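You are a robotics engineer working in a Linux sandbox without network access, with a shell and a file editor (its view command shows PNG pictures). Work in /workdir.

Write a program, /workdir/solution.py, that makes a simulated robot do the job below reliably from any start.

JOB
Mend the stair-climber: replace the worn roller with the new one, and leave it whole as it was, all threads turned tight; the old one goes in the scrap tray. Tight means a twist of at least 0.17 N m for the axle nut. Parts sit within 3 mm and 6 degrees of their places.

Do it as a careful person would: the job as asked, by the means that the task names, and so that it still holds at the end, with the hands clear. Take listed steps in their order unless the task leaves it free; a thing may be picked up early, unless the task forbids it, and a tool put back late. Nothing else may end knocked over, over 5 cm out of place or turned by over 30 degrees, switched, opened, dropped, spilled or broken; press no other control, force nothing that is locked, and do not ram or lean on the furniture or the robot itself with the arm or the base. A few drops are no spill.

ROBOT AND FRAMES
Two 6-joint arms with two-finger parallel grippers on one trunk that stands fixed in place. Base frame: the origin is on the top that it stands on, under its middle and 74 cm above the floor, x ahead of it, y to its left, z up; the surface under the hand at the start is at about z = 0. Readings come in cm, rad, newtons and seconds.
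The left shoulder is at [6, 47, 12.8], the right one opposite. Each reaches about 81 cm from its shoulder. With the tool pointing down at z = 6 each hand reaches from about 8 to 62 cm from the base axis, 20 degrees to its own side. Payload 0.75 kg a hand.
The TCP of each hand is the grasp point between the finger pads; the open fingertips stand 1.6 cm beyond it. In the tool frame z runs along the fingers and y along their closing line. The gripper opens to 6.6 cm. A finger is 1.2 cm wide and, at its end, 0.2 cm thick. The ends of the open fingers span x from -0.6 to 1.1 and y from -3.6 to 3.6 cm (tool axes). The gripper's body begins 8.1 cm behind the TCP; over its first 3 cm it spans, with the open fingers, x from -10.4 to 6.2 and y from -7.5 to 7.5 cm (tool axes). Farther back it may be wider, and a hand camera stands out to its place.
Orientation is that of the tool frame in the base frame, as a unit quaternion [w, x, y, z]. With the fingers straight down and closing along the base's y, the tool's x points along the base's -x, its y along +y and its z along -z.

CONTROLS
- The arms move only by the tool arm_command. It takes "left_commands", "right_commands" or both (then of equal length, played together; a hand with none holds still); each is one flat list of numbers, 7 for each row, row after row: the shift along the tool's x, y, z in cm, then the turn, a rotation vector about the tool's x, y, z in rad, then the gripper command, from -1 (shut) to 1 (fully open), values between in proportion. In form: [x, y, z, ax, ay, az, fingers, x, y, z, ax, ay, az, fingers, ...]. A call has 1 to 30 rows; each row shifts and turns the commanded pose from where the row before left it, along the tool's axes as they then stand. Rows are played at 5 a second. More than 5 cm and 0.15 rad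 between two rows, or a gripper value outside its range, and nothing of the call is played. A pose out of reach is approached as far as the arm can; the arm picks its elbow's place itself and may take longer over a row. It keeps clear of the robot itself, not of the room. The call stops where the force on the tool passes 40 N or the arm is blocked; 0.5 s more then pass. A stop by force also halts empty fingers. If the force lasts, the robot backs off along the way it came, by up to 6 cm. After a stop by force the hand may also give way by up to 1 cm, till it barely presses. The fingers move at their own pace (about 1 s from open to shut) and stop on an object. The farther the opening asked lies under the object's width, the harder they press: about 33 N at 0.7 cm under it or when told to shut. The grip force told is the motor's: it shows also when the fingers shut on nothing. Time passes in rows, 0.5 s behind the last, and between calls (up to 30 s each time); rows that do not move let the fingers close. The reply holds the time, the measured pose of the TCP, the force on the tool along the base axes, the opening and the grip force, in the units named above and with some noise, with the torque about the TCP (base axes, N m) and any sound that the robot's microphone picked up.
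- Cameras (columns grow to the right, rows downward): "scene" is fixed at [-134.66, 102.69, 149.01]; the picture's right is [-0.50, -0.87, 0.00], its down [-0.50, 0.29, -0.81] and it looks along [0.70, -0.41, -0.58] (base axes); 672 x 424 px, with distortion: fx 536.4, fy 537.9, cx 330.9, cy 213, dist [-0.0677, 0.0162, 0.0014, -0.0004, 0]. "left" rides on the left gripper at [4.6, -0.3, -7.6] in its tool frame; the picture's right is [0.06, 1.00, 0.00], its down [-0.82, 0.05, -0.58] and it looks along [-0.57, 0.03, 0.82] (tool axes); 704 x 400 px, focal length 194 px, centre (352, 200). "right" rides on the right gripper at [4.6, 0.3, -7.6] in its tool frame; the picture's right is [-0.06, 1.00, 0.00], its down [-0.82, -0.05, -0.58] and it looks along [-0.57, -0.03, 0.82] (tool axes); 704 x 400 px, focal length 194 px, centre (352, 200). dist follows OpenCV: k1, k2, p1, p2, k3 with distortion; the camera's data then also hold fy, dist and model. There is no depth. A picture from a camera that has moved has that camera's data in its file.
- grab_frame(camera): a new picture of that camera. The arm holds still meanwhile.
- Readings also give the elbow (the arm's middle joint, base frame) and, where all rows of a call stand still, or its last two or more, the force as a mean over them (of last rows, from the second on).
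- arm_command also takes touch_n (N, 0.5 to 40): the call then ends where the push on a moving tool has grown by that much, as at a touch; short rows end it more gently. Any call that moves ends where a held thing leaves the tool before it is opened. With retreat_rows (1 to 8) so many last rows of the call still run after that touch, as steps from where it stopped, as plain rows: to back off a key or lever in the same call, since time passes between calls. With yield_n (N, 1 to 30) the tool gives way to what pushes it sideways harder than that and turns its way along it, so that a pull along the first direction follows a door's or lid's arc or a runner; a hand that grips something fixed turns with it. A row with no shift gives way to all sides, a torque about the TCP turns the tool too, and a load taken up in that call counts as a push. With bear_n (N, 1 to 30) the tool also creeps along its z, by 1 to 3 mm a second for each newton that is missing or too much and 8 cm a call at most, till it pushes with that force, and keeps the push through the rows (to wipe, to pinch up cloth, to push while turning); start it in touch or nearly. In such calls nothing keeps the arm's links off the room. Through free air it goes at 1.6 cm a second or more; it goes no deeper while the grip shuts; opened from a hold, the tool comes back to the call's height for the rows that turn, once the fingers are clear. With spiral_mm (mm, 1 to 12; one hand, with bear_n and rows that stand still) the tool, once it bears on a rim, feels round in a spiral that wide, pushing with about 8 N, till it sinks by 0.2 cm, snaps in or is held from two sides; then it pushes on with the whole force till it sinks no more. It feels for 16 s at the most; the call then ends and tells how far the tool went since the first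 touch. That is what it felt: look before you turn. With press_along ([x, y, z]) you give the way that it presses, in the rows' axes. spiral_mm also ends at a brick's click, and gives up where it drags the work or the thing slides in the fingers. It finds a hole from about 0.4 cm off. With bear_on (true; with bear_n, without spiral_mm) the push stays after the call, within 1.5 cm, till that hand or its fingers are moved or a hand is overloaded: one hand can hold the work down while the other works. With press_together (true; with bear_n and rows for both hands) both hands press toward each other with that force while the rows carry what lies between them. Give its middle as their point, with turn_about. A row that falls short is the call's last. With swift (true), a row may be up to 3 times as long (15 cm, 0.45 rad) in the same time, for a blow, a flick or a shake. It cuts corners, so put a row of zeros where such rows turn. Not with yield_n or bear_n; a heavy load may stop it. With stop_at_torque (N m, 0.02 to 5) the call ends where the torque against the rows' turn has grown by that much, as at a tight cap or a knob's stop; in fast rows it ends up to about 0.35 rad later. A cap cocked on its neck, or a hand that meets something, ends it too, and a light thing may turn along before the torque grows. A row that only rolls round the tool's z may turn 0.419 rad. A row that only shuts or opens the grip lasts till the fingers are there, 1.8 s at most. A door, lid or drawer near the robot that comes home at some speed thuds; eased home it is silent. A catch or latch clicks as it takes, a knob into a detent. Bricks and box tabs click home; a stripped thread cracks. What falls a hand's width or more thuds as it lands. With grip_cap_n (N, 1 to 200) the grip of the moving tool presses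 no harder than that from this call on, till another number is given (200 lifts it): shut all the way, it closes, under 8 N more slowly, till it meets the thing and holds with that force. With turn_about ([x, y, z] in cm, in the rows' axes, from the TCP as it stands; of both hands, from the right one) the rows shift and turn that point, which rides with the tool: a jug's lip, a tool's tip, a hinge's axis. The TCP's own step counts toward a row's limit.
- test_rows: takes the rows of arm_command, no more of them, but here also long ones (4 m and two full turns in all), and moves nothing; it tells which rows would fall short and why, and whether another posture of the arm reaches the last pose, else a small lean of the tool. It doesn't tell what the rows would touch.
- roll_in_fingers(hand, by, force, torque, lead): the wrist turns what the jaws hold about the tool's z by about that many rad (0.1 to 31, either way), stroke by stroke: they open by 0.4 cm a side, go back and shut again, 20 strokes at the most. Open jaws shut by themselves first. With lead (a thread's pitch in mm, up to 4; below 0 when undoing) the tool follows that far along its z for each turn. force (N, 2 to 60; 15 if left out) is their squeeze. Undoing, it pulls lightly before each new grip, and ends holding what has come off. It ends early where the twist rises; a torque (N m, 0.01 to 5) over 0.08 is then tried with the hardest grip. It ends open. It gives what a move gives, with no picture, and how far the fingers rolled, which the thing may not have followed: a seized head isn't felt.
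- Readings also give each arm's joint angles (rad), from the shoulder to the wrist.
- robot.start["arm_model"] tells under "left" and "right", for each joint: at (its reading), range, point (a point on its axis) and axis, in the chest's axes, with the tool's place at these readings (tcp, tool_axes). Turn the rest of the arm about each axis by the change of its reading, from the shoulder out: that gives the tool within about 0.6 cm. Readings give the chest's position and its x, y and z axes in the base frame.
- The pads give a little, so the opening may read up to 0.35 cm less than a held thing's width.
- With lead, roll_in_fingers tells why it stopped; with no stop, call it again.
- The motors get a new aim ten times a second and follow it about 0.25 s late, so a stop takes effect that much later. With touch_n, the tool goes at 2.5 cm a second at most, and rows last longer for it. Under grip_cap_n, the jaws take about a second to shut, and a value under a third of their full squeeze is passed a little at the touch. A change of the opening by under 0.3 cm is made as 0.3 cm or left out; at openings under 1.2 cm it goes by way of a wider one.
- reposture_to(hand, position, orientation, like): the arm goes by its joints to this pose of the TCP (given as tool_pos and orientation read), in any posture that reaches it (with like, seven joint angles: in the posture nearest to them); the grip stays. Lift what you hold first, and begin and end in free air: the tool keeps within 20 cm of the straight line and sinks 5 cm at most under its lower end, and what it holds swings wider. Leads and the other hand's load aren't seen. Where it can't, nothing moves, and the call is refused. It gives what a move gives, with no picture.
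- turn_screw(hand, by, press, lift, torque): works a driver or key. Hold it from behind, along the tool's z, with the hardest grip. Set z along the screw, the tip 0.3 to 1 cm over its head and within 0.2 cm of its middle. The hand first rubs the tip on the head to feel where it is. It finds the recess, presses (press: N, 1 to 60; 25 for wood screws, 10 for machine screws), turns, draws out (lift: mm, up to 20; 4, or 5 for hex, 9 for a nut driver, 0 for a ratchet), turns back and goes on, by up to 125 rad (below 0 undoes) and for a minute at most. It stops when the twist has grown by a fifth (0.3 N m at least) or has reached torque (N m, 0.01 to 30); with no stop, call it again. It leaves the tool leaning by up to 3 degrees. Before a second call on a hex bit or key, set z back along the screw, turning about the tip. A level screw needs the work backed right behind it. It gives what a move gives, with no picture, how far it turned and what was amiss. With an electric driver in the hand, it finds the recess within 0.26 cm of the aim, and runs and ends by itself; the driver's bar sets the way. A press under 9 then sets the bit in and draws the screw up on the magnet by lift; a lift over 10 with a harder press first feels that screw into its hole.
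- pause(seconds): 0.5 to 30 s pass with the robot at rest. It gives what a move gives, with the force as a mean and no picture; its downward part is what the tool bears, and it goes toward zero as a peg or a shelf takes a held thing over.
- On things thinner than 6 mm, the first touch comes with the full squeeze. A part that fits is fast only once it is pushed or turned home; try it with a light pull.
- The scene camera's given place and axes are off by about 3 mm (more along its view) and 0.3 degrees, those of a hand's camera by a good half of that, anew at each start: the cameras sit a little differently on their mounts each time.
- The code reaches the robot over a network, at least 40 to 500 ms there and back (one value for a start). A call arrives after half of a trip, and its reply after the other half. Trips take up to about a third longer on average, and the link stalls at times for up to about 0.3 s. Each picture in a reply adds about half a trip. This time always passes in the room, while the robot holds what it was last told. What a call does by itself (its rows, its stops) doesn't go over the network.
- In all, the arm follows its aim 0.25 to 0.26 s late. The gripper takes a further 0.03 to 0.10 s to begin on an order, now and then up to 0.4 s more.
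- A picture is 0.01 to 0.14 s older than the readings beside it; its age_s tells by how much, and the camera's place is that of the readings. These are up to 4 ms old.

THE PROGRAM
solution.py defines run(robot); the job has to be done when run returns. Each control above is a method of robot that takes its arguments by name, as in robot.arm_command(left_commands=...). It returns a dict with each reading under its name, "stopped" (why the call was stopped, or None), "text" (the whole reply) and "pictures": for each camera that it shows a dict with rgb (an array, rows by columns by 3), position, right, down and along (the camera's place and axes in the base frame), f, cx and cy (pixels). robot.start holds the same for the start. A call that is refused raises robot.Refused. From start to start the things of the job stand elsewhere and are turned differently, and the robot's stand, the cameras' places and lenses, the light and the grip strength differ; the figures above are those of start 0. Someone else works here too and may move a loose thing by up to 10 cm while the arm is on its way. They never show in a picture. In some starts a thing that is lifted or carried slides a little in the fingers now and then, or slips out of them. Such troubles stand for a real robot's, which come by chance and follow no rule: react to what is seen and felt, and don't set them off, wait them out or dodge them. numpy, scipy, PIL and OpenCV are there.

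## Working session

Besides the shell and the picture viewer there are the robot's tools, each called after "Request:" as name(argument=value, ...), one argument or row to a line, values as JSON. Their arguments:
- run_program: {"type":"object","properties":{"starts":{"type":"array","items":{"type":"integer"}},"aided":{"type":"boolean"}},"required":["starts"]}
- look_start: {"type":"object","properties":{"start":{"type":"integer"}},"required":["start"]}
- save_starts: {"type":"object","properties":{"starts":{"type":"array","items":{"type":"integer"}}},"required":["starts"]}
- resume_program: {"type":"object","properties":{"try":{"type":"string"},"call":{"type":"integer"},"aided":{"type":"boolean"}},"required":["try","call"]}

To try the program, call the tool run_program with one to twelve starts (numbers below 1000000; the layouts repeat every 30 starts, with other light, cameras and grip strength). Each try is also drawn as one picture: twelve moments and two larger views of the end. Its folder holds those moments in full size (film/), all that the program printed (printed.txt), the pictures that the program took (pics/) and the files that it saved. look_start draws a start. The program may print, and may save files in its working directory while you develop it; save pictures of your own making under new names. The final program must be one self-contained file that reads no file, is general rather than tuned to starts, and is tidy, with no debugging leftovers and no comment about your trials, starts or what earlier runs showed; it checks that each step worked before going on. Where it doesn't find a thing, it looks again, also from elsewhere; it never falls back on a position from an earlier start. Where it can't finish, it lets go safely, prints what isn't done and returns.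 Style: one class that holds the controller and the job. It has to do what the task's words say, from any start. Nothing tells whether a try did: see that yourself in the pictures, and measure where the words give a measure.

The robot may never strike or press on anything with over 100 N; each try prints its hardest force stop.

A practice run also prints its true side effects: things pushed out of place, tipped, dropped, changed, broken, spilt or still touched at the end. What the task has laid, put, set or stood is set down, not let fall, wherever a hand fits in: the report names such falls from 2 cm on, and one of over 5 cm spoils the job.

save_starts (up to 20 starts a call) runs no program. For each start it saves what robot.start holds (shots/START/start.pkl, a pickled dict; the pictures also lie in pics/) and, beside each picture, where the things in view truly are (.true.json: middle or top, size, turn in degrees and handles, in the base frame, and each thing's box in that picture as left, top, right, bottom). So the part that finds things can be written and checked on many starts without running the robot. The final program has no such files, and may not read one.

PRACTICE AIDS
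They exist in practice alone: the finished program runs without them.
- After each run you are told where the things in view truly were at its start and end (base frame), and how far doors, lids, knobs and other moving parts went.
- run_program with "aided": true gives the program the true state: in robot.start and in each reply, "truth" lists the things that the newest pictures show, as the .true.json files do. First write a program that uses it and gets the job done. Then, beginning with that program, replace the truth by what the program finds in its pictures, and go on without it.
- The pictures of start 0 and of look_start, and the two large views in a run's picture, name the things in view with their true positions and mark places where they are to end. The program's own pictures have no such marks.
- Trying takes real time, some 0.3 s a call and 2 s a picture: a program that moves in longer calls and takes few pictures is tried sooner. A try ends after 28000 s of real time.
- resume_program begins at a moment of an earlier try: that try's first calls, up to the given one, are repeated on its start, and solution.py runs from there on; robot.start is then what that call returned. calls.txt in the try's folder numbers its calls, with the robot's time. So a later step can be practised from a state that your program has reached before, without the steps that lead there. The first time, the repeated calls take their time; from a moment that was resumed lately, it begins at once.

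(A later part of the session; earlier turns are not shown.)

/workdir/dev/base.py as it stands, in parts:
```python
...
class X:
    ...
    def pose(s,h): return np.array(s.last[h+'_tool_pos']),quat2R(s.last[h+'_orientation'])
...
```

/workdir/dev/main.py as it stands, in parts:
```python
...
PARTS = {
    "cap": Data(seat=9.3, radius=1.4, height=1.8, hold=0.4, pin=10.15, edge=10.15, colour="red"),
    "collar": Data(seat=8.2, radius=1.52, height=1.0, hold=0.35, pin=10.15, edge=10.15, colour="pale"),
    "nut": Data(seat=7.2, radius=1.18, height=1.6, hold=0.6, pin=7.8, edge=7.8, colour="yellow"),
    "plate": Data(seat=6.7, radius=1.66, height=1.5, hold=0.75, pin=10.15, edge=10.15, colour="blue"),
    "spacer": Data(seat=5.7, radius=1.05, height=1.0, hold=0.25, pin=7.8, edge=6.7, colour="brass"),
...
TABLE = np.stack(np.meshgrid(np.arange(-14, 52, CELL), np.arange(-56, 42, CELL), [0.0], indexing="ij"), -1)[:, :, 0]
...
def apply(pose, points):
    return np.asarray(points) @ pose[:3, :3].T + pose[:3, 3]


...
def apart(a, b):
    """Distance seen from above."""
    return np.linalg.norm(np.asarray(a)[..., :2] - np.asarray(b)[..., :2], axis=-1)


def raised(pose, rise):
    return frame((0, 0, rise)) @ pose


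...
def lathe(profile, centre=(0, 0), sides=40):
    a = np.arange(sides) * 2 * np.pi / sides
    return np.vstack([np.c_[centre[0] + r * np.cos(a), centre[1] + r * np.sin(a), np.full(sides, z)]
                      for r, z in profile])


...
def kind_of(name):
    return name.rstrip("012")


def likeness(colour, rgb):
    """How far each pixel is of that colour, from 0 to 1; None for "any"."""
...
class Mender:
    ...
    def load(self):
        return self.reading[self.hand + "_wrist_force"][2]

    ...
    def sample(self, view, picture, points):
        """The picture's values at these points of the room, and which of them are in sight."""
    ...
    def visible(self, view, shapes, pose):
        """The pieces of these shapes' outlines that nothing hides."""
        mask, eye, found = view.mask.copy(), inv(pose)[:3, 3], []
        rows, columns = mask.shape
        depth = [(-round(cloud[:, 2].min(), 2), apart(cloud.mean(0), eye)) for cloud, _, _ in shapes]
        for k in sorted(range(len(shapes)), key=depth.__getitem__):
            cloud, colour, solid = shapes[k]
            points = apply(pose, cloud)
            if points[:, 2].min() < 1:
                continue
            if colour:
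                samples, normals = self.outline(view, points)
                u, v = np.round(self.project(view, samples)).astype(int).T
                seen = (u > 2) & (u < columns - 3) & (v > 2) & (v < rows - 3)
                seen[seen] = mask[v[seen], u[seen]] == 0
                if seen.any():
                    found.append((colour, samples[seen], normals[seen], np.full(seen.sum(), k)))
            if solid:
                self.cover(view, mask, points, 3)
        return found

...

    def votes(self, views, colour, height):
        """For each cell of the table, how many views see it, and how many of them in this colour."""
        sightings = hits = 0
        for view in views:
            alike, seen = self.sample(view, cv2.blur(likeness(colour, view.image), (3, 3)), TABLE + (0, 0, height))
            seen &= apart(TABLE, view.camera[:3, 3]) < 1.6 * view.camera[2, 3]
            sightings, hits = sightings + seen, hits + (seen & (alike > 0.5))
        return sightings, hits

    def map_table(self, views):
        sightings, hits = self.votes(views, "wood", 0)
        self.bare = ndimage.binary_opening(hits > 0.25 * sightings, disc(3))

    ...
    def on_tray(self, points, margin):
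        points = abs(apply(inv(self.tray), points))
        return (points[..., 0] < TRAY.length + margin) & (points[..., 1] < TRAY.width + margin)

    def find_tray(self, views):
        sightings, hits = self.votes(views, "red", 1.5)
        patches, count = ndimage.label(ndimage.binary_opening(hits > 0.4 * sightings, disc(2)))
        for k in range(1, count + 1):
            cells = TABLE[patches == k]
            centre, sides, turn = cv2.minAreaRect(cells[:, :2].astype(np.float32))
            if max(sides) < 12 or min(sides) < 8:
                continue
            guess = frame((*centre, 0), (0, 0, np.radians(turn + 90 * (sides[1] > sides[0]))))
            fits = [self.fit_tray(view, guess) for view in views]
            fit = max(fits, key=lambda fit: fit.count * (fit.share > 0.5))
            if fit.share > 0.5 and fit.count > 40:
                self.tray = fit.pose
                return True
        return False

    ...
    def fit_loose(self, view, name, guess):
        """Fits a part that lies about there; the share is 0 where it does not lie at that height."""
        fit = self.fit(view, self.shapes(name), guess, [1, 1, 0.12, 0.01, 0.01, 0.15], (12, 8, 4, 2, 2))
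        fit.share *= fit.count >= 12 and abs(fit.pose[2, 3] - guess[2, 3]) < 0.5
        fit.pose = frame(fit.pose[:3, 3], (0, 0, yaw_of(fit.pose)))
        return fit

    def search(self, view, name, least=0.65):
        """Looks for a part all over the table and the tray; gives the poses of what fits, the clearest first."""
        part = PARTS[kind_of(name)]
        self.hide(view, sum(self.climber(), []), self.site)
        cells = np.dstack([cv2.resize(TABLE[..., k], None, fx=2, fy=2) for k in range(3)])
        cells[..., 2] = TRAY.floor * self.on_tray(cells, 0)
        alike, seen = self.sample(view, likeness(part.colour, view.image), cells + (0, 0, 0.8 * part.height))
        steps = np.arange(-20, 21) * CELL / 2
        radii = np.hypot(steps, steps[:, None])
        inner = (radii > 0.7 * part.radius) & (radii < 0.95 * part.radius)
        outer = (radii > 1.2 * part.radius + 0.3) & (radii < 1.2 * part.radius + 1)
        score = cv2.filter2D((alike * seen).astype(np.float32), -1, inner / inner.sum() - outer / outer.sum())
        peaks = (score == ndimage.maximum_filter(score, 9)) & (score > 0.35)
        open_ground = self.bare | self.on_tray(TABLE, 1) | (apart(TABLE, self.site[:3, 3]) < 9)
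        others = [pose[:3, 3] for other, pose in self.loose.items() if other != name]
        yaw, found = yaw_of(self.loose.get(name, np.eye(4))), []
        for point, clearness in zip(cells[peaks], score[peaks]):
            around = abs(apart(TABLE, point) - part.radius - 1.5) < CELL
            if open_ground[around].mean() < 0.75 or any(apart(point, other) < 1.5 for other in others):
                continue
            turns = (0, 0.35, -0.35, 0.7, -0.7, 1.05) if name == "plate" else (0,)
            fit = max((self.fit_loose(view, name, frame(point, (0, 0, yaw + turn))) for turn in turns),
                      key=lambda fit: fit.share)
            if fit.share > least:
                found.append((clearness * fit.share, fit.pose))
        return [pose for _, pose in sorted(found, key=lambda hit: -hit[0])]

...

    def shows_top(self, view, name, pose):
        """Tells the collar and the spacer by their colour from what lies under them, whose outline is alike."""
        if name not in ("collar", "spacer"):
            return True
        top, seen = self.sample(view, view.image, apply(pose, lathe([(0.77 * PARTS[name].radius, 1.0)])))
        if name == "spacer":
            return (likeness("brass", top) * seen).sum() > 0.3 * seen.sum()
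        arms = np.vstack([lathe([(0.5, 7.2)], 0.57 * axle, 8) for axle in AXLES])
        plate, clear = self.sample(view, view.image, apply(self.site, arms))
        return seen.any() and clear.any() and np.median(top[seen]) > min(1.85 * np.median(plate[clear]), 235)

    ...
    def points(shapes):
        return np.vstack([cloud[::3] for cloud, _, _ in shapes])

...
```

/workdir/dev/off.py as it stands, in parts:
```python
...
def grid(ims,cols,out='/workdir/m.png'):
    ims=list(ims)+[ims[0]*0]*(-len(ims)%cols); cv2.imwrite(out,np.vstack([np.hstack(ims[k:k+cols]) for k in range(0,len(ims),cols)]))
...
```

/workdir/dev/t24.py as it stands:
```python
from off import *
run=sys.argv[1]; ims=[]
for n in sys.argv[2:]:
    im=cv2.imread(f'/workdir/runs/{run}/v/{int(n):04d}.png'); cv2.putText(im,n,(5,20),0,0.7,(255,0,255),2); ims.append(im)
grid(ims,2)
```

View /workdir/runs/026_start49/film.png

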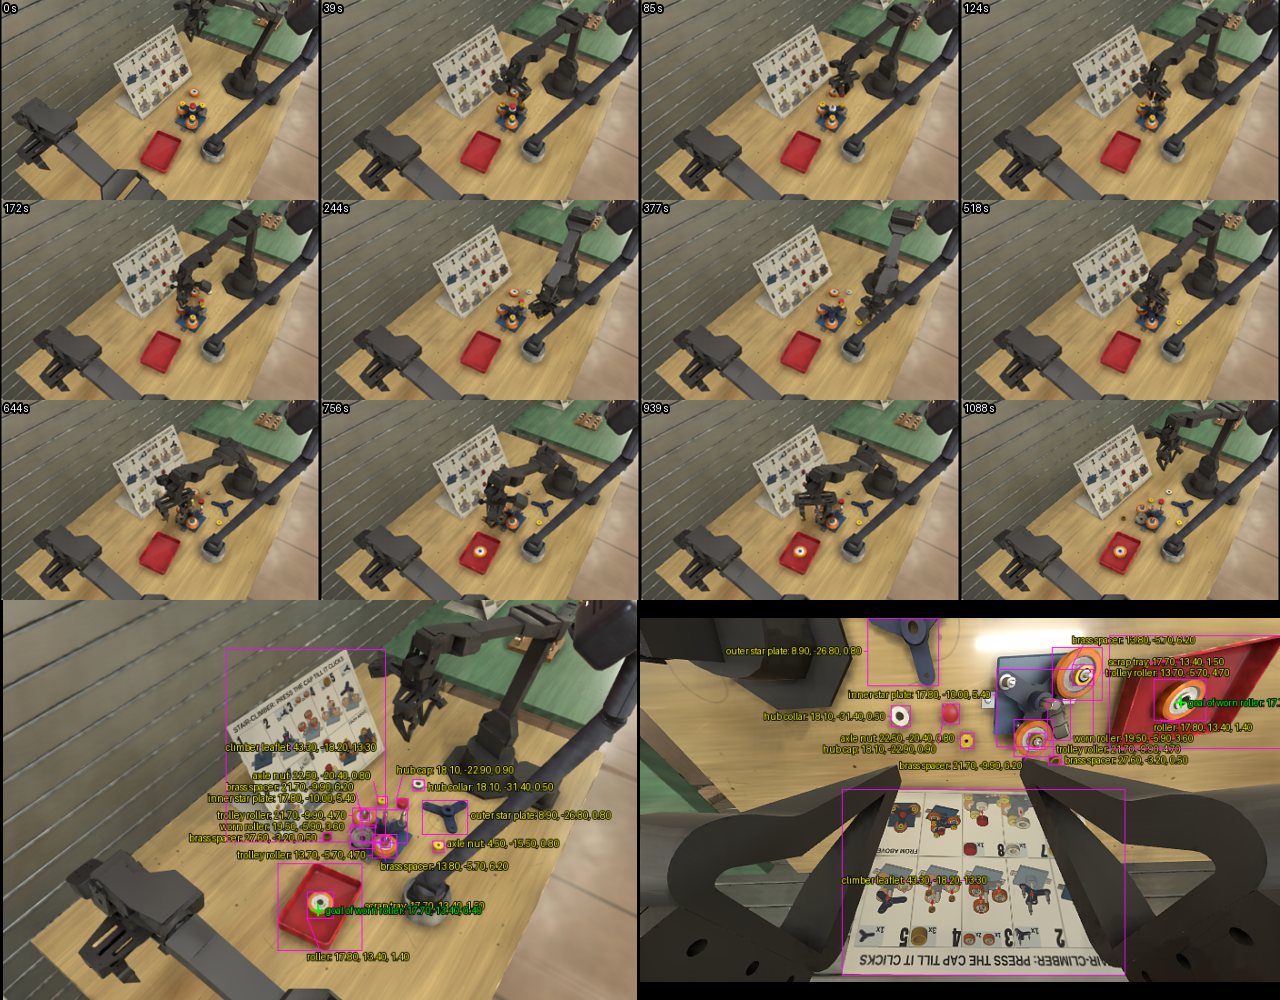

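```bash
cd /workdir && cat > dev/t32.py <<'E'
import re,sys,glob,numpy as np
pat=re.compile(r'\[(\d+)\]   held (\w+) \[([^\]]*)\] \[([^\]]*)\]')
NOM=dict(cap=20,collar=19,nut=21.3,plate=23.5,spacer=18.7,roller=21.5,worn=21.5)
for d in sorted(sum([glob.glob(f'/workdir/runs/{r}_*') for r in sys.argv[1:]],[])):
    try: L=open(d+'/log.txt').read().split('\n')
    except: continue
    last=None; out=[]
    for l in L:
        if '] grip (' in l: last=None
        if 'left the tool' in l and '!' in l: out.append(('SLIP',l[:5],last and last[0]))
        m=pat.match(l)
        if not m or 'LEAN' in '\n'.join(L): continue
        p=np.array(m[3].split()+m[4].split(),float); n=m[2]
        ref=last[1] if last and last[0]==n else np.array([p[0],0,NOM[n.rstrip('012')],0,0])
        if abs(p[2]-ref[2])>2.6 or abs(p[3]-ref[3])>4: out.append((m[1],n,(p-ref).round(1)[[0,2,3]].tolist()))
        last=n,p
    if out: print(d[-11:],out)
E
python3 dev/t32.py 019 021 023 025 026
```

```text
/019_start0 [('66', 'collar', [0.0, -4.1, 0.5]), ('121', 'nut0', [0.0, -6.7, 0.3]), ('185', 'nut1', [0.0, -5.5, -0.1]), ('244', 'nut2', [0.0, -5.8, -0.2]), ('276', 'plate', [0.0, -2.6, 0.4]), ('575', 'nut1', [0.0, -2.7, 0.2]), ('791', 'cap', [-1.4, -3.6, -0.2])]
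/019_start1 [('190', 'nut1', [0.0, -3.9, -0.1]), ('250', 'nut2', [0.0, -5.2, -0.0]), ('423', 'spacer', [-5.6, 4.2, 16.8]), ('431', 'spacer', [4.2, -1.6, -15.2]), ('596', 'nut1', [0.0, -2.7, -0.1])]
019_start16 [('65', 'collar', [0.0, -3.2, 1.4]), ('193', 'nut1', [0.0, -3.4, 0.1]), ('254', 'nut2', [0.0, -5.7, -0.1])]
/019_start3 [('123', 'nut0', [0.0, -3.1, 0.6]), ('200', 'nut1', [0.0, -2.7, 0.1]), ('258', 'nut2', [0.0, -6.1, 0.1])]
/019_start8 [('139', 'nut0', [0.0, -3.2, 0.5]), ('274', 'nut2', [0.0, -3.9, -0.2])]
/019_start9 [('65', 'collar', [0.0, -3.8, 0.4]), ('126', 'nut0', [0.0, -3.1, 0.6]), ('190', 'nut1', [0.0, -4.8, 0.2]), ('285', 'plate', [0.0, -3.0, 0.4]), ('726', 'collar', [0.0, -3.8, 0.7]), ('790', 'cap', [-1.3, -3.7, -0.1])]
021_start12 [('127', 'nut0', [0.0, -3.1, 0.4]), ('190', 'nut1', [0.0, -4.0, 0.3]), ('250', 'nut2', [0.0, -6.3, -0.1])]
021_start13 [('64', 'collar', [0.0, -2.7, 0.7]), ('193', 'nut1', [0.0, -4.3, -0.1]), ('253', 'nut2', [0.0, -6.8, 0.2]), ('286', 'plate', [0.0, -2.6, -0.2]), ('439', 'spacer', [1.0, -2.7, 0.8])]
021_start14 [('125', 'nut0', [0.0, -6.5, 0.4]), ('252', 'nut2', [0.0, -6.0, -0.2])]
021_start17 [('120', 'nut0', [0.0, -5.9, 0.3]), ('246', 'nut2', [0.0, -5.5, 0.1])]
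021_start18 [('146', 'nut0', [0.0, -5.2, 0.4]), ('208', 'nut1', [0.0, -4.0, -0.4]), ('272', 'nut2', [0.0, -6.2, 0.1]), ('364', 'worn', [0.0, 5.8, 1.5])]
021_start19 [('121', 'nut0', [0.0, -6.1, -0.0]), ('250', 'nut2', [0.0, -5.7, -0.1])]
021_start20 [('199', 'nut1', [0.0, -2.6, 0.3]), ('258', 'nut2', [0.0, -6.0, -0.1])]
021_start21 [('124', 'nut0', [0.0, -6.8, 0.3]), ('188', 'nut1', [0.0, -2.7, 0.3]), ('249', 'nut2', [0.0, -6.0, 0.0]), ('256', 'nut2', [0.6, 5.7, 0.2]), ('654', 'nut2', [-1.2, 3.0, -0.2])]
021_start22 [('124', 'nut0', [0.0, -6.5, 0.1]), ('190', 'nut1', [0.0, -3.6, 0.6]), ('250', 'nut2', [0.0, -6.4, -0.1])]
021_start23 [('188', 'nut1', [0.0, -3.5, 0.3]), ('282', 'plate', [0.0, -2.7, 0.2])]
021_start24 [('125', 'nut0', [0.0, -5.8, 0.3]), ('191', 'nut1', [0.0, -3.6, 0.0]), ('254', 'nut2', [0.0, -3.0, 0.3])]
021_start25 [('125', 'nut0', [0.0, -3.5, 0.5]), ('191', 'nut1', [0.0, -4.8, 0.2]), ('250', 'nut2', [0.0, -5.4, -0.2]), ('671', 'nut2', [0.7, 1.3, 5.5])]
023_start10 [('122', 'nut0', [0.0, 6.6, 1.2]), ('188', 'nut0', [0.0, -3.7, -0.0]), ('202', 'nut0', [0.0, -4.6, 1.0]), ('336', 'nut2', [0.0, -3.0, 0.6])]
023_start16 [('192', 'nut1', [0.0, -4.1, 0.3]), ('252', 'nut2', [0.0, -6.1, -0.1])]
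023_start26 [('120', 'nut0', [0.0, -5.3, 0.2]), ('179', 'nut1', [0.0, -6.3, -0.5]), ('239', 'nut2', [0.0, -6.6, -0.7])]
023_start27 [('122', 'nut0', [0.0, 2.7, 0.9]), ('180', 'nut1', [0.0, 4.3, 1.0]), ('239', 'nut2', [0.0, -6.4, 0.1]), ('269', 'plate', [0.0, -3.1, 0.3])]
023_start28 [('SLIP', '[68] ', 'collar')]
023_start29 [('125', 'nut0', [0.0, -3.5, 0.5]), ('189', 'nut1', [0.0, -3.4, 0.2]), ('252', 'nut2', [0.0, -6.5, 0.2]), ('372', 'roller', [0.0, -3.1, 0.5])]
023_start31 [('122', 'nut0', [-0.6, 3.3, 0.0]), ('181', 'nut1', [0.0, -4.5, -0.3]), ('187', 'nut1', [-0.5, 3.1, 1.0]), ('SLIP', '[366]', None)]
023_start33 [('202', 'nut1', [0.0, -3.0, 0.5]), ('260', 'nut2', [0.0, -6.4, -0.1])]
023_start38 [('140', 'nut0', [0.0, -4.5, 0.4]), ('201', 'nut1', [0.0, -7.0, -0.2]), ('260', 'nut2', [0.0, -5.8, 0.1])]
023_start39 [('253', 'nut2', [0.0, -6.6, -0.5]), ('260', 'nut2', [0.5, 3.5, -1.2])]
023_start45 [('121', 'nut0', [0.0, -5.8, 0.2]), ('185', 'nut1', [0.0, -3.6, 0.3]), ('244', 'nut2', [0.0, -6.1, -0.1])]
025_start10 [('SLIP', '[121]', 'collar'), ('214', 'nut1', [0.0, -4.6, -0.7]), ('340', 'spacer', [0.0, -1.0, 7.6]), ('397', 'roller', [0.0, -2.9, -0.4]), ('SLIP', '[585]', 'nut0'), ('SLIP', '[608]', 'nut0'), ('SLIP', '[628]', 'nut0'), ('696', 'nut0', [0.0, -3.8, 1.1]), ('SLIP', '[751]', 'nut0')]
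025_start28 [('141', 'nut0', [0.0, -5.6, 1.7]), ('202', 'nut1', [0.0, -6.7, 0.1]), ('262', 'nut2', [0.0, -6.3, 1.4])]
025_start30 [('138', 'nut0', [0.0, -4.6, 0.6]), ('265', 'nut2', [0.0, -7.0, -0.4])]
025_start34 [('137', 'nut0', [0.0, -7.2, 0.2]), ('202', 'nut1', [0.0, -3.9, 0.4]), ('262', 'nut2', [0.0, -5.4, -0.0])]
025_start36 [('140', 'nut0', [0.0, -4.9, 0.2]), ('198', 'nut1', [0.0, -6.0, 0.1]), ('261', 'nut2', [0.0, -4.2, 0.5])]
025_start37 [('139', 'nut0', [0.0, -3.6, 0.5])]
025_start39 [('144', 'nut0', [0.0, -4.1, 0.5]), ('214', 'nut1', [0.0, 6.9, 1.1]), ('277', 'nut2', [0.0, -3.2, 0.7]), ('338', 'spacer', [0.0, -3.5, 0.7]), ('691', 'nut2', [0.1, 4.4, -0.7]), ('697', 'nut2', [1.8, 1.3, -10.2])]
025_start41 [('161', 'nut0', [0.0, -5.5, -0.2])]
025_start45 [('140', 'nut0', [0.0, -4.3, 0.6]), ('268', 'nut2', [0.0, -2.7, 0.8]), ('SLIP', '[355]', None), ('459', 'spacer', [0.0, 0.2, 14.6])]
026_start10 [('142', 'nut0', [0.0, 3.7, 0.8]), ('203', 'nut1', [0.0, -6.1, 0.5]), ('264', 'nut2', [0.0, -6.8, 0.0])]
026_start40 [('223', 'nut1', [0.0, -5.0, -0.3]), ('288', 'nut2', [0.0, 4.5, 1.6])]
026_start41 [('138', 'nut0', [0.0, 6.4, 0.7]), ('200', 'nut1', [0.0, -2.7, 0.4])]
026_start42 [('146', 'nut0', [0.0, 3.5, 1.2]), ('209', 'nut1', [0.0, -3.8, 0.2]), ('270', 'nut2', [0.0, -6.0, -0.1])]
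026_start44 [('135', 'nut0', [0.0, -6.4, 0.3]), ('193', 'nut1', [0.0, -7.0, 0.0]), ('260', 'nut2', [0.0, -3.6, 0.5])]
026_start47 [('137', 'nut0', [0.0, -6.5, 0.2]), ('263', 'nut2', [0.0, -5.6, -0.0])]
026_start48 [('138', 'nut0', [0.0, -3.8, 0.6]), ('204', 'nut1', [0.0, -2.7, 0.4]), ('267', 'nut2', [0.0, -6.2, 0.2])]
026_start49 [('140', 'nut0', [0.0, -6.9, 0.6]), ('206', 'nut1', [0.0, 3.3, 1.5]), ('266', 'nut2', [0.0, -5.4, 0.1]), ('SLIP', '[359]', 'worn')]
026_start50 [('136', 'nut0', [0.0, -5.1, 0.3]), ('199', 'nut1', [0.0, -3.3, 0.2]), ('262', 'nut2', [0.0, -4.6, 0.5])]
026_start51 [('206', 'nut1', [0.0, -4.5, -0.2]), ('807', 'cap', [0.0, -2.7, 0.2])]
026_start52 [('136', 'nut0', [0.0, -6.6, -0.1]), ('264', 'nut2', [0.0, 3.5, 0.9])]
```

```bash
cd /workdir/dev && ls ../runs/026_start49/v | sed -n '/036[0-9]/,/040[0-9]/p' | grep png | tr '\n' ' '; python3 t24.py 026_start49 357 364 367 369 372 394; python3 - <<'E'
import pickle
for n in (364,367,394):
    try: d=pickle.load(open(f'/workdir/runs/026_start49/v/{n:04d}.pkl','rb'))
    except Exception as e: print(e); continue
    print(n,[ (t['name'],t['centre'],t['yaw'],t['tilt']) for t in d['truth'] if t['name'] in('worn roller','roller')], {k:v[:3,3].round(1) for k,v in d['state']['loose'].items() if k in('roller','worn')})
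E
```

```text
0364.png 0368.png 0370.png 0373.png 0375.png 0377.png 0379.png 0381.png 0383.png 0386.png 0388.png 0390.png 0392.png 0394.png 0397.png 364 [('roller', [24.0, -26.2, 1.0], -130.0, 0), ('worn roller', [19.5, -5.9, 3.6], 34.0, 66)] {'roller': array([ 25.1, -26.7,   0. ]), 'worn': array([18. ,  4.9,  0. ])}
[Errno 2] No such file or directory: '/workdir/runs/026_start49/v/0367.pkl'
394 [('roller', [24.0, -26.2, 1.0], -130.0, 0), ('worn roller', [19.5, -5.9, 3.6], 34.0, 66)] {'roller': array([ 25.1, -26.7,   0. ]), 'worn': array([18. ,  4.9,  0. ])}[ WARN:0@0.244] global loadsave.cpp:275 findDecoder imread_('/workdir/runs/026_start49/v/0367.png'): can't open/read file: check file path/integrity
[ WARN:0@0.244] global loadsave.cpp:275 findDecoder imread_('/workdir/runs/026_start49/v/0369.png'): can't open/read file: check file path/integrity
[ WARN:0@0.244] global loadsave.cpp:275 findDecoder imread_('/workdir/runs/026_start49/v/0372.png'): can't open/read file: check file path/integrity
Traceback (most recent call last):
  File "/workdir/dev/t24.py", line 5, in <module>
    grid(ims,2)
    ~~~~^^^^^^^
  File "/workdir/dev/off.py", line 31, in grid
    ims=list(ims)+[ims[0]*0]*(-len(ims)%cols); cv2.imwrite(out,np.vstack([np.hstack(ims[k:k+cols]) for k in range(0,len(ims),cols)]))
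                                                                          ~~~~~~~~~^^^^^^^^^^^^^^^
ValueError: all the input arrays must have same number of dimensions, but the array at index 0 has 1 dimension(s) and the array at index 1 has 3 dimension(s)
```

```bash
cd /workdir/dev && python3 t24.py 026_start49 364 368 370 373 375 394; grep -n "X unscrew" ../runs/026_start40/log.txt | cut -c1-60; awk -F'[][]' '$2>=158 && $2<=200' ../runs/026_start40/raw.txt | grep -v fit | cut -c1-150 | sed 's/_play<//; s/<stroke<unscrew//' | head -45
```

```text
41:[188]   X unscrew (nut1,[24.43  3.94  7.35],-2.85,2.85) R
[158] 224.6 jaws<straddle<unmount tip [ -5.85 -24.     4.28] ax [-1.1 -1.4] j6 -0.07 lag [ -3 -12  -5   1   5  -9] F [-0.9, -0.9, -6.0] Tz 0.04 w 3.81
[159] 226.2 move<rise<travel tip [ -5.86 -24.02  13.43] ax [-1.  -1.5] j6 -0.07 lag [ -6 -13 -11   4   9  -9] F [0.5, 2.3, -6.2] Tz 0.0 w 3.81
[160] 230.1 move<travel<straddle tip [-2.82  4.4   9.93] ax [ 0.  -0.6] j6 -0.08 lag [  0 -21   3   7   0  -6] F [5.9, 15.6, 3.5] Tz 0.0 w 3.81
[162] 231.6 move<glide<straddle tip [-2.56  4.25  8.24] ax [ 0.  -0.8] j6 -0.08 lag [ -4 -27   0   9   0  -5] F [7.0, 18.8, 2.2] Tz -0.07 w 3.81
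[163] 232.6 glide<straddle<unmount tip [-2.63  4.34  7.76] ax [-0.1 -0.2] j6 -0.08 lag [ -3 -29  -6   8   3  -4] F [7.0, 18.7, 1.4] Tz 0.0 w 3.81
[164] 233.4 snap<snap<look tip [-2.63  4.34  7.78] ax [-0.1 -0.2] j6 -0.08 lag [ -3 -28  -6   8   4  -4] F [6.7, 19.0, 1.6] Tz -0.02 w 3.81
[166] 234.8 jaws tip [-2.68  4.34  7.78] ax [-0.3 -0.2] j6 -0.08 lag [ -2 -28  -7   5   4  -3] F [1.9, 7.8, -1.2] Tz -0.05 w 3.43
[167] 237.0 roll tip [-2.69  4.38  7.93] ax [-0.3 -0. ] j6 2.84 lag [ -3 -27  -4   4   3   8] F [-1.0, -3.2, -4.6] Tz -0.01 w 3.43
[168] 238.2 jaws tip [-2.67  4.38  8.11] ax [-0.3 -0. ] j6 2.85 lag [ -2 -26   1   5  -2  -4] F [-1.9, -4.7, 0.2] Tz -0.06 w 2.35
[169] 241.4 roll tip [-2.64  4.45  8.3 ] ax [-0.2  0.2] j6 -2.40 lag [ -3 -24   3   6  -2 -22] F [5.9, 14.3, -0.4] Tz -0.03 w 2.35
[170] 242.6 jaws tip [-2.64  4.44  8.26] ax [-0.1  0.2] j6 -2.42 lag [ -3 -23   1   7   0  -6] F [4.5, 14.7, 1.8] Tz 0.0 w 3.43
[171] 245.9 roll tip [-2.62  4.4   8.27] ax [-0.1  0.2] j6 2.85 lag [ -2 -22  -2   7   1   5] F [4.4, 12.6, 1.1] Tz 0.05 w 3.43
[172] 247.3 jaws tip [-2.64  4.45  8.28] ax [-0.1  0.3] j6 2.86 lag [ -3 -21  -3   6   4  -6] F [5.4, 16.1, 1.2] Tz 0.04 w 2.35
[173] 250.6 roll tip [-2.61  4.42  8.44] ax [0.1 0.3] j6 -2.41 lag [ -3 -20   1  10  -1 -14] F [3.5, 8.4, 0.8] Tz -0.06 w 2.35
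[174] 251.8 jaws tip [-2.57  4.5   8.46] ax [0.2 0.5] j6 -2.42 lag [ -3 -20   1  10   3  -5] F [5.2, 14.8, 2.6] Tz -0.02 w 3.43
[175] 255.0 roll tip [-2.6   4.46  8.42] ax [0.1 0.5] j6 2.84 lag [ -3 -18  -2   8   4   9] F [4.2, 12.0, 0.3] Tz 0.01 w 3.43
[176] 256.6 jaws tip [-2.61  4.45  8.46] ax [0.1 0.5] j6 2.85 lag [ -3 -18  -3   8   4  -5] F [-0.2, -1.0, 0.4] Tz 0.0 w 2.31
[177] 259.8 roll tip [-2.66  4.37  8.61] ax [-0.1  0.4] j6 -2.41 lag [ -2 -15  -2   6  -1 -18] F [-4.0, -10.3, -1.4] Tz -0.02 w 2.31
[178] 261.0 jaws tip [-2.62  4.47  8.75] ax [0.  0.7] j6 -2.42 lag [ -2 -15   3   7  -2  -6] F [-2.4, -7.3, -3.6] Tz -0.05 w 3.43
[179] 264.2 roll tip [-2.58  4.53  8.79] ax [0.1 0.8] j6 2.84 lag [ -2 -15   4   7   1  11] F [4.0, 10.4, 2.6] Tz 0.01 w 3.43
[180] 265.4 jaws tip [-2.6   4.49  8.55] ax [0.1 0.8] j6 2.85 lag [ -3 -14  -6   7   9  -2] F [5.6, 17.0, 4.2] Tz 0.04 w 2.31
[181] 268.7 roll tip [-2.63  4.47  8.72] ax [0.1 0.7] j6 -2.41 lag [ -3 -14  -1   8   2 -14] F [1.4, 3.3, 0.9] Tz -0.07 w 2.31
[182] 269.9 jaws tip [-2.61  4.48  8.71] ax [0.1 0.7] j6 -2.42 lag [ -3 -14  -1   8   3  -5] F [4.0, 10.6, 2.4] Tz -0.02 w 3.4
[183] 273.0 roll tip [-2.6   4.47  8.85] ax [0.1 0.8] j6 2.84 lag [ -2 -12   1   7   0   7] F [-2.5, -7.7, -3.9] Tz 0.02 w 3.4
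[184] 274.2 jaws tip [-2.61  4.52  8.88] ax [0.1 0.9] j6 2.85 lag [ -2 -13   3   5   0  -2] F [2.8, 7.1, 2.3] Tz 0.02 w 2.31
[185] 277.4 roll tip [-2.68  4.53  8.95] ax [-0.   0.9] j6 -2.41 lag [ -3 -12   3   5  -2 -17] F [-0.9, -1.7, 0.5] Tz -0.04 w 2.31
[186] 278.6 jaws tip [-2.58  4.48  8.97] ax [0.3 0.8] j6 -2.42 lag [ -3 -12   4  10  -3  -5] F [-3.2, -7.9, -2.6] Tz -0.02 w 3.4
[187] 281.8 roll tip [-2.62  4.52  9.  ] ax [0.1 0.9] j6 2.84 lag [ -3 -11   4   6  -2  10] F [-0.6, -3.0, -0.9] Tz 0.02 w 3.4
[188] 283.2 jaws tip [-2.56  4.53  9.22] ax [0.1 1. ] j6 2.85 lag [ -2 -12  12   6  -8  -2] F [-3.5, -10.1, -4.2] Tz 0.05 w 0.0
[189] 284.0 relax<recover<persist tip [-2.48  4.53  9.27] ax [0.4 0.9] j6 2.85 lag [-1 -7 -4  7  4 -1] F [-4.6, -10.3, -4.0] Tz 0.0 w 0.0
[190] 285.2 jaws<recover<persist tip [-2.47  4.52  9.33] ax [0.4 0.9] j6 2.85 lag [-2 -8 -1  8  0 -2] F [-3.9, -10.0, -4.2] Tz 0.03 w 1.19
[191] 287.0 move<rise<recover tip [-2.43  4.56 13.48] ax [0.6 1.2] j6 2.85 lag [ -1  12 -17   8  15  -3] F [-5.0, -16.3, -5.5] Tz 0.02 w 1.19
[192] 288.6 jaws<on_pin<take_off tip [-2.45  4.56 13.58] ax [0.4 1. ] j6 2.85 lag [-1  6 -4  7  3 -4] F [-6.1, -18.7, -5.6] Tz 0.06 w 6.56
[194] 296.9 move<travel<on_pin tip [-2.9   4.4  11.63] ax [-0.2 -1.2] j6 -0.95 lag [ -4  -7 -11  10   7  -6] F [-4.3, -11.4, -4.3] Tz 0.0 w 6.56
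[196] 298.4 jaws<straddle<unmount tip [-2.99  4.36 11.65] ax [-0.2 -0.8] j6 -0.95 lag [ -4  -7 -10   6   7  -6] F [-0.4, 0.6, 0.2] Tz 0.0 w 3.88
[197] 299.4 move<rise<travel tip [-2.95  4.4  14.07] ax [ 0.1 -0. ] j6 -0.95 lag [ -4  12 -18   7  14  -6] F [-6.3, -19.4, -5.4] Tz 0.02 w 3.88
[198] 302.7 move<travel<straddle tip [-2.52  4.55 10.4 ] ax [0.  0.1] j6 -0.07 lag [ -5 -32   2   7   2  -2] F [6.7, 20.5, 2.5] Tz 0.03 w 3.88
[200] 304.3 move<glide<straddle tip [-2.42  4.6   9.1 ] ax [-0.   0.3] j6 -0.08 lag [ -2 -32   7   5  -1  -7] F [7.0, 19.5, 2.4] Tz 0.02 w 3.88
```

View /workdir/m.png

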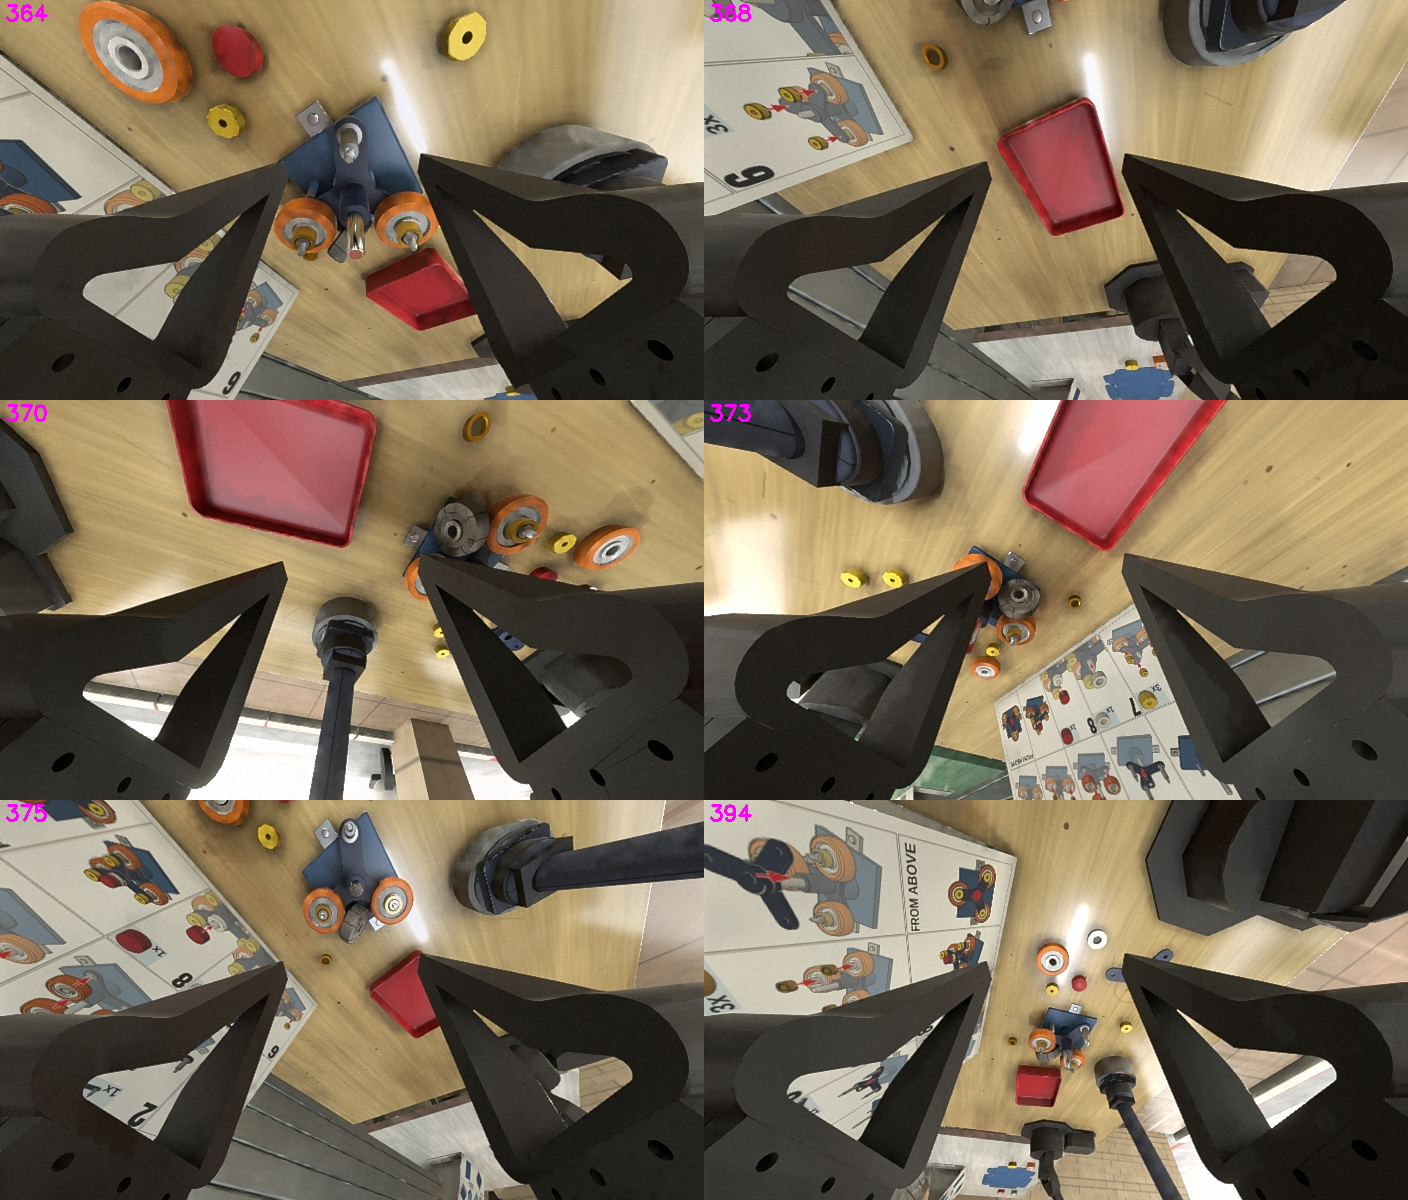

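```bash
cd /workdir
python3 - <<'E'
import pickle
d=pickle.load(open('/workdir/runs/026_start49/v/0370.pkl','rb'))
for t in d['truth']:
    if 'worn' in t['name'] or t['name']=='roller': print(t)
E
cd dev; for s in 42 46 52; do grep "X scrap" ../runs/026_start$s/log.txt | cut -c1-10; done; grep "X scrap" ../runs/025_start35/log.txt | cut -c1-10
```

```text
{'name': 'roller', 'centre': [24.0, -26.2, 1.0], 'size': [5.6, 5.5, 2.0], 'yaw': -130.0, 'tilt': 0, 'foot_top_z': [0.0, 2.0]}
{'name': 'worn roller', 'centre': [19.5, -5.9, 3.6], 'size': [5.6, 5.5, 2.0], 'yaw': 34.0, 'tilt': 66, 'foot_top_z': [0.2, 7.0]}
[377]   X 
[378]   X 
[370]   X 
[391]   X 
```

```bash
cd /workdir/dev && cat > t33.py <<'E'
from off import *
ims=[]
for run,n in (('026_start42',377),('026_start46',378),('026_start52',370),('025_start35',391)):
    m,v,d=load(run,n); m.walls=m.mast=None
    g=m.loose['worn']; f=m.fit_loose(v,'worn',g)
    print(run,g[:3,3],f.pose[:3,3],round(f.share,2),f.count,[p[:3,3] for p in m.search(v,'worn',0.2)])
    im=cv2.imread(f'/workdir/runs/{run}/v/{n:04d}.png'); ims.append(im)
grid(ims,2)
E
python3 t33.py
```

```text
026_start42 [14.59 16.88  0.4 ] [14.28 16.09  0.39] 0.96 90 [array([14.23, 15.75,  0.46])]
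026_start46 [16.17 17.5   0.4 ] [16.02 17.34  0.34] 0.94 90 [array([15.94, 17.05,  0.4 ])]
026_start52 [21.24 11.54  0.4 ] [21.22 11.39  0.43] 0.93 83 [array([21.13, 11.07,  0.44])]
025_start35 [14.44 12.41  0.4 ] [14.39 12.14  0.36] 0.72 66 [array([14.13, 11.46,  0.37])]
```

View /workdir/m.png

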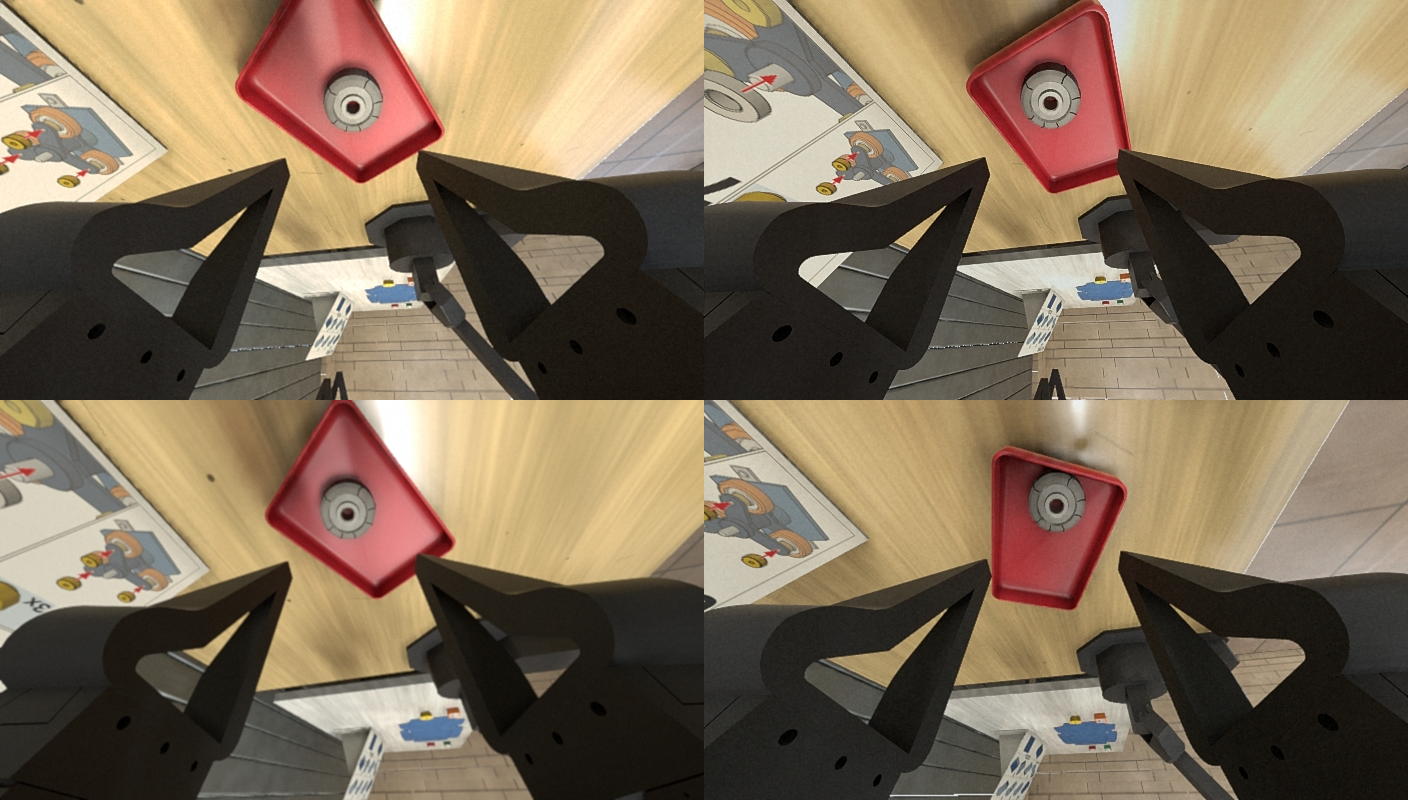

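```bash
cd /workdir && python3 - <<'E'
s=open('dev/main.py').read()
def rep(old,new,n=1):
    global s
    assert s.count(old)==n,(s.count(old),old); s=s.replace(old,new)

# ---- votes on any points
rep('''    def votes(self, views, colour, height):
        """For each cell of the table, how many views see it, and how many of them in this colour."""
        sightings = hits = 0
        for view in views:
            alike, seen = self.sample(view, cv2.blur(likeness(colour, view.image), (3, 3)), TABLE + (0, 0, height))
            seen &= apart(TABLE, view.camera[:3, 3]) < 1.6 * view.camera[2, 3]
''','''    def votes(self, views, colour, points):
        """For each of these points, how many views see it, and how many of them in this colour."""
        sightings = hits = 0
        for view in views:
            alike, seen = self.sample(view, cv2.blur(likeness(colour, view.image), (3, 3)), points)
            seen &= apart(points, view.camera[:3, 3]) < 1.6 * view.camera[2, 3]
''')
rep('self.votes(views, "wood", 0)','self.votes(views, "wood", TABLE)')
rep('self.votes(views, "red", 1.5)','self.votes(views, "red", TABLE + (0, 0, 1.5))')

# ---- rings on a top face are not looked for from the side
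rep('''            if points[:, 2].min() < 1:
                continue
            if colour:''','''            if points[:, 2].min() < 1 or (not solid and eye[2] - cloud[0, 2] < 0.3 * apart(eye, cloud[0])):
                continue
            if colour:''')

# ---- colour check of what the search has fitted
rep('''        open_ground = self.bare | self.on_tray(TABLE, 1) | (apart(TABLE, self.site[:3, 3]) < 9)
        others''','''        open_ground = self.open_ground()
        others''')
rep('''            if fit.share > least:
                found.append''','''            if fit.share > 0.2:
                again = self.fit_loose(view, name, raised(fit.pose, point[2] - fit.pose[2, 3]))
                fit = again if again.share > fit.share else fit
            if fit.share > least and self.has_colour(view, name, fit.pose):
                found.append''')
rep('''    def search(self, view, name, least=0.65):''','''    def open_ground(self):
        return self.bare | self.on_tray(TABLE, 1) | (apart(TABLE, self.site[:3, 3]) < 9)

    def search(self, view, name, least=0.65):''')
rep('''    def shows_top(self, view, name, pose):
        """Tells the collar and the spacer by their colour from what lies under them, whose outline is alike."""
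        if name not in ("collar", "spacer"):
            return True
        top, seen = self.sample(view, view.image, apply(pose, lathe([(0.77 * PARTS[name].radius, 1.0)])))
        if name == "spacer":
            return (likeness("brass", top) * seen).sum() > 0.3 * seen.sum()
''','''    def top_pixels(self, view, name, pose):
        part = PARTS[kind_of(name)]
        pixels, seen = self.sample(view, view.image, apply(pose, lathe([(0.77 * part.radius, part.height)])))
        return pixels[seen]

    def has_colour(self, view, name, pose):
        top = self.top_pixels(view, name, pose)
        return likeness(PARTS[kind_of(name)].colour, top).sum() > 0.3 * len(top)

    def shows_top(self, view, name, pose):
        """Tells the collar and the spacer by their colour from what lies under them, whose outline is alike."""
        if name != "collar":
            return name != "spacer" or self.has_colour(view, name, pose)
        top = self.top_pixels(view, name, pose)
''')
rep('''        return seen.any() and clear.any() and np.median(top[seen]) > min(''','''        return len(top) > 0 and clear.any() and np.median(top) > min(''')
open('dev/main.py','w').write(s)
E
cd dev && python3 t33.py; cat t29.py | head -40; cat t30.py | head -30
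```

```text
026_start42 [14.59 16.88  0.4 ] [14.28 16.09  0.39] 0.96 90 [array([14.23, 15.75,  0.46])]
026_start46 [16.17 17.5   0.4 ] [16.02 17.34  0.34] 0.94 90 [array([15.99, 17.32,  0.37])]
026_start52 [21.24 11.54  0.4 ] [21.22 11.39  0.43] 0.93 83 [array([21.13, 11.07,  0.44])]
025_start35 [14.44 12.41  0.4 ] [14.39 12.14  0.36] 0.72 66 [array([14.16, 11.41,  0.39])]
from off import *
import time
L=pickle.load(open('/workdir/dev/layouts.pkl','rb')); ims=[]
class Rb: pass
def replay(run):
    s=int(run.split('start')[1]); fs=[int(f[-8:-4]) for f in sorted(glob.glob(f'/workdir/runs/{run}/v/*.pkl'))]
    rb=Rb(); rb.start=pickle.load(open(f'/workdir/shots/{s%30}/start.pkl','rb')); m=Mender(rb); m.use_arm('right')
    m0=load(run,fs[9])[0]; m.chain=m0.chain; m.errors=m0.errors; m.mount=m0.mount; m.given_mount=m0.given_mount
    views=[load(run,n)[1] for n in fs[:9]]; ok=[]
    for v in views:
        if int(run[:3])<=24: v.image=m.balance(v.image)
    for v in views[:2]:
        m.errors=np.zeros(8); m.fix=np.eye(4); m.star=np.eye(4); ok.append(int(m.find_climber(v) and m.worn==2))
    m.errors=m0.errors; m.site=m0.site; m.worn=2; m.fix=np.eye(4); m.star=np.eye(4)
    for v in views: v.camera=m.modelled(v.q,m.errors)[0]@m.mount
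    m.map_table(views); ok.append(int(m.find_tray(views)))
    return s,m,views,ok
if __name__=='__main__':
  seen=set()
  for d in sorted(sum([glob.glob(f'/workdir/runs/{a}*') for a in sys.argv[1:]],[])):
    run=d.split('/')[-1]
    if run[4:] in seen: continue
    seen.add(run[4:]); t=time.time(); s,m,views,ok=replay(run); T=L[s%30]
    off=m.site[:2,3]-np.array(T['inner star plate']['centre'][:2])+(1.3,0)
    print(s,ok,(WOOD*m.wood[1]/m.wood)[[0,2]],end=' ')
    if not ok[2]: print('no tray'); continue
    m.raise_walls(); found=[p for v in views[::-1] for p in m.search(v,'roller')]
    print('roller',[round(float(apart(p[:3,3],off+T['roller']['centre'][:2])),1) for p in found],end=' ')
    if not found: print(); continue
    m.loose['roller']=found[0]; m.bare|=apart(TABLE,found[0][:3,3])<4.5; m.raise_walls()
    m.plate_place=m.choose_place('plate')[0]; marks=[]
    for name in TAKE_OFF[:-1]:
        m.mounted.remove(name); p,y=m.choose_place(name); m.loose[name]=frame(p); marks.append((p,6.5 if name=='plate' else 1.4,y))
    m.mounted.remove('worn')
    H=[m.choose_hold(n,m.loose[n][:3,3],m.obstacles(but=n),(0,0.25,-0.25,0.45,-0.45)) for n in PUT_ON]
    print('holds',' '.join(f'{h.room:.1f}'+(f'/{h.lean}' if h.lean else '') for h in H),round(time.time()-t))
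    marks.append((found[0][:3,3],2.8,H[0].yaw)); ims.append(topview(m,marks,1))
    pickle.dump({k:v for k,v in vars(m).items() if k not in('robot','reading')},open(f'/tmp/m{s}.pkl','wb'))
  grid(ims,7,f'/workdir/m{"" if "021" in sys.argv else "2"}.png')
from off import *
import collections,time
rng=np.random.default_rng(int(sys.argv[1])); C=collections.Counter(); bad=[]
for f in sorted(glob.glob('/tmp/m*.pkl'))[int(sys.argv[1])::2]:
    m=Mender.__new__(Mender); vars(m).update(pickle.load(open(f,'rb'))); s=f[6:-4]
    free=ndimage.distance_transform_edt(m.bare&~m.on_tray(TABLE,0))*CELL
    for name in PUT_ON:
        home=m.loose[name]; r=6.5 if name=='plate' else PARTS[kind_of(name)].radius; done=0
        for _ in range(30):
            a,d=rng.uniform(0,6.3),rng.uniform(6,10); p=home[:3,3]+d*np.array([np.cos(a),np.sin(a),0])
            i,j=np.unravel_index(apart(TABLE,p).argmin(),free.shape)
            if free[i,j]<r+0.7 or apart(p,(-0.3,0))<5.7+r or any(apart(p,q[:3,3])<r+0.7+(4.5 if o=='plate' else PARTS[kind_of(o)].radius) for o,q in m.loose.items() if o!=name): continue
            m.loose[name]=frame(p); h=m.choose_hold(name,p,m.obstacles(but=name),(0,0.25,-0.25,0.45,-0.45)); key='none' if h.room<0.05 else h.lean
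            if key!='none':
                try:
                    q=m.posture(downward(m.site[:3,3]+(0,0,SAFE),1.2)); hover=raised(h.pose,2.6); hi=m.above(hover,SAFE)
                    path=m.route(q,[hi,hover,h.pose,m.above(h.pose,7),m.above(h.pose,SAFE)],3.0)
                    if abs(h.lean)>0.15:
                        m.held=Data(name=name,pose=inv(h.pose)@frame(p,(0,0,yaw_of(h.pose)))); pt,y=m.choose_place(name); g=m.holding(frame(pt+(0,0,5)),y)
                        path=m.route(path[-1],[m.above(g,SAFE),g,m.holding(frame(pt),y)],3.0)
                except RuntimeError as e: key=(h.lean,str(e)[:20])
                m.held=None
            C[key]+=1
            if key=='none' or isinstance(key,tuple) or h.room<0.6: bad.append((s,name,p[:2].round(1).tolist(),key,round(float(h.room),1),'reach',round(float(apart(p,(6,-47)))),'hub',round(float(apart(p,m.site[:3,3])),1)))
            m.loose[name]=home; done+=1
            if done==2: break
print(C); print(*bad,sep='\n')
```

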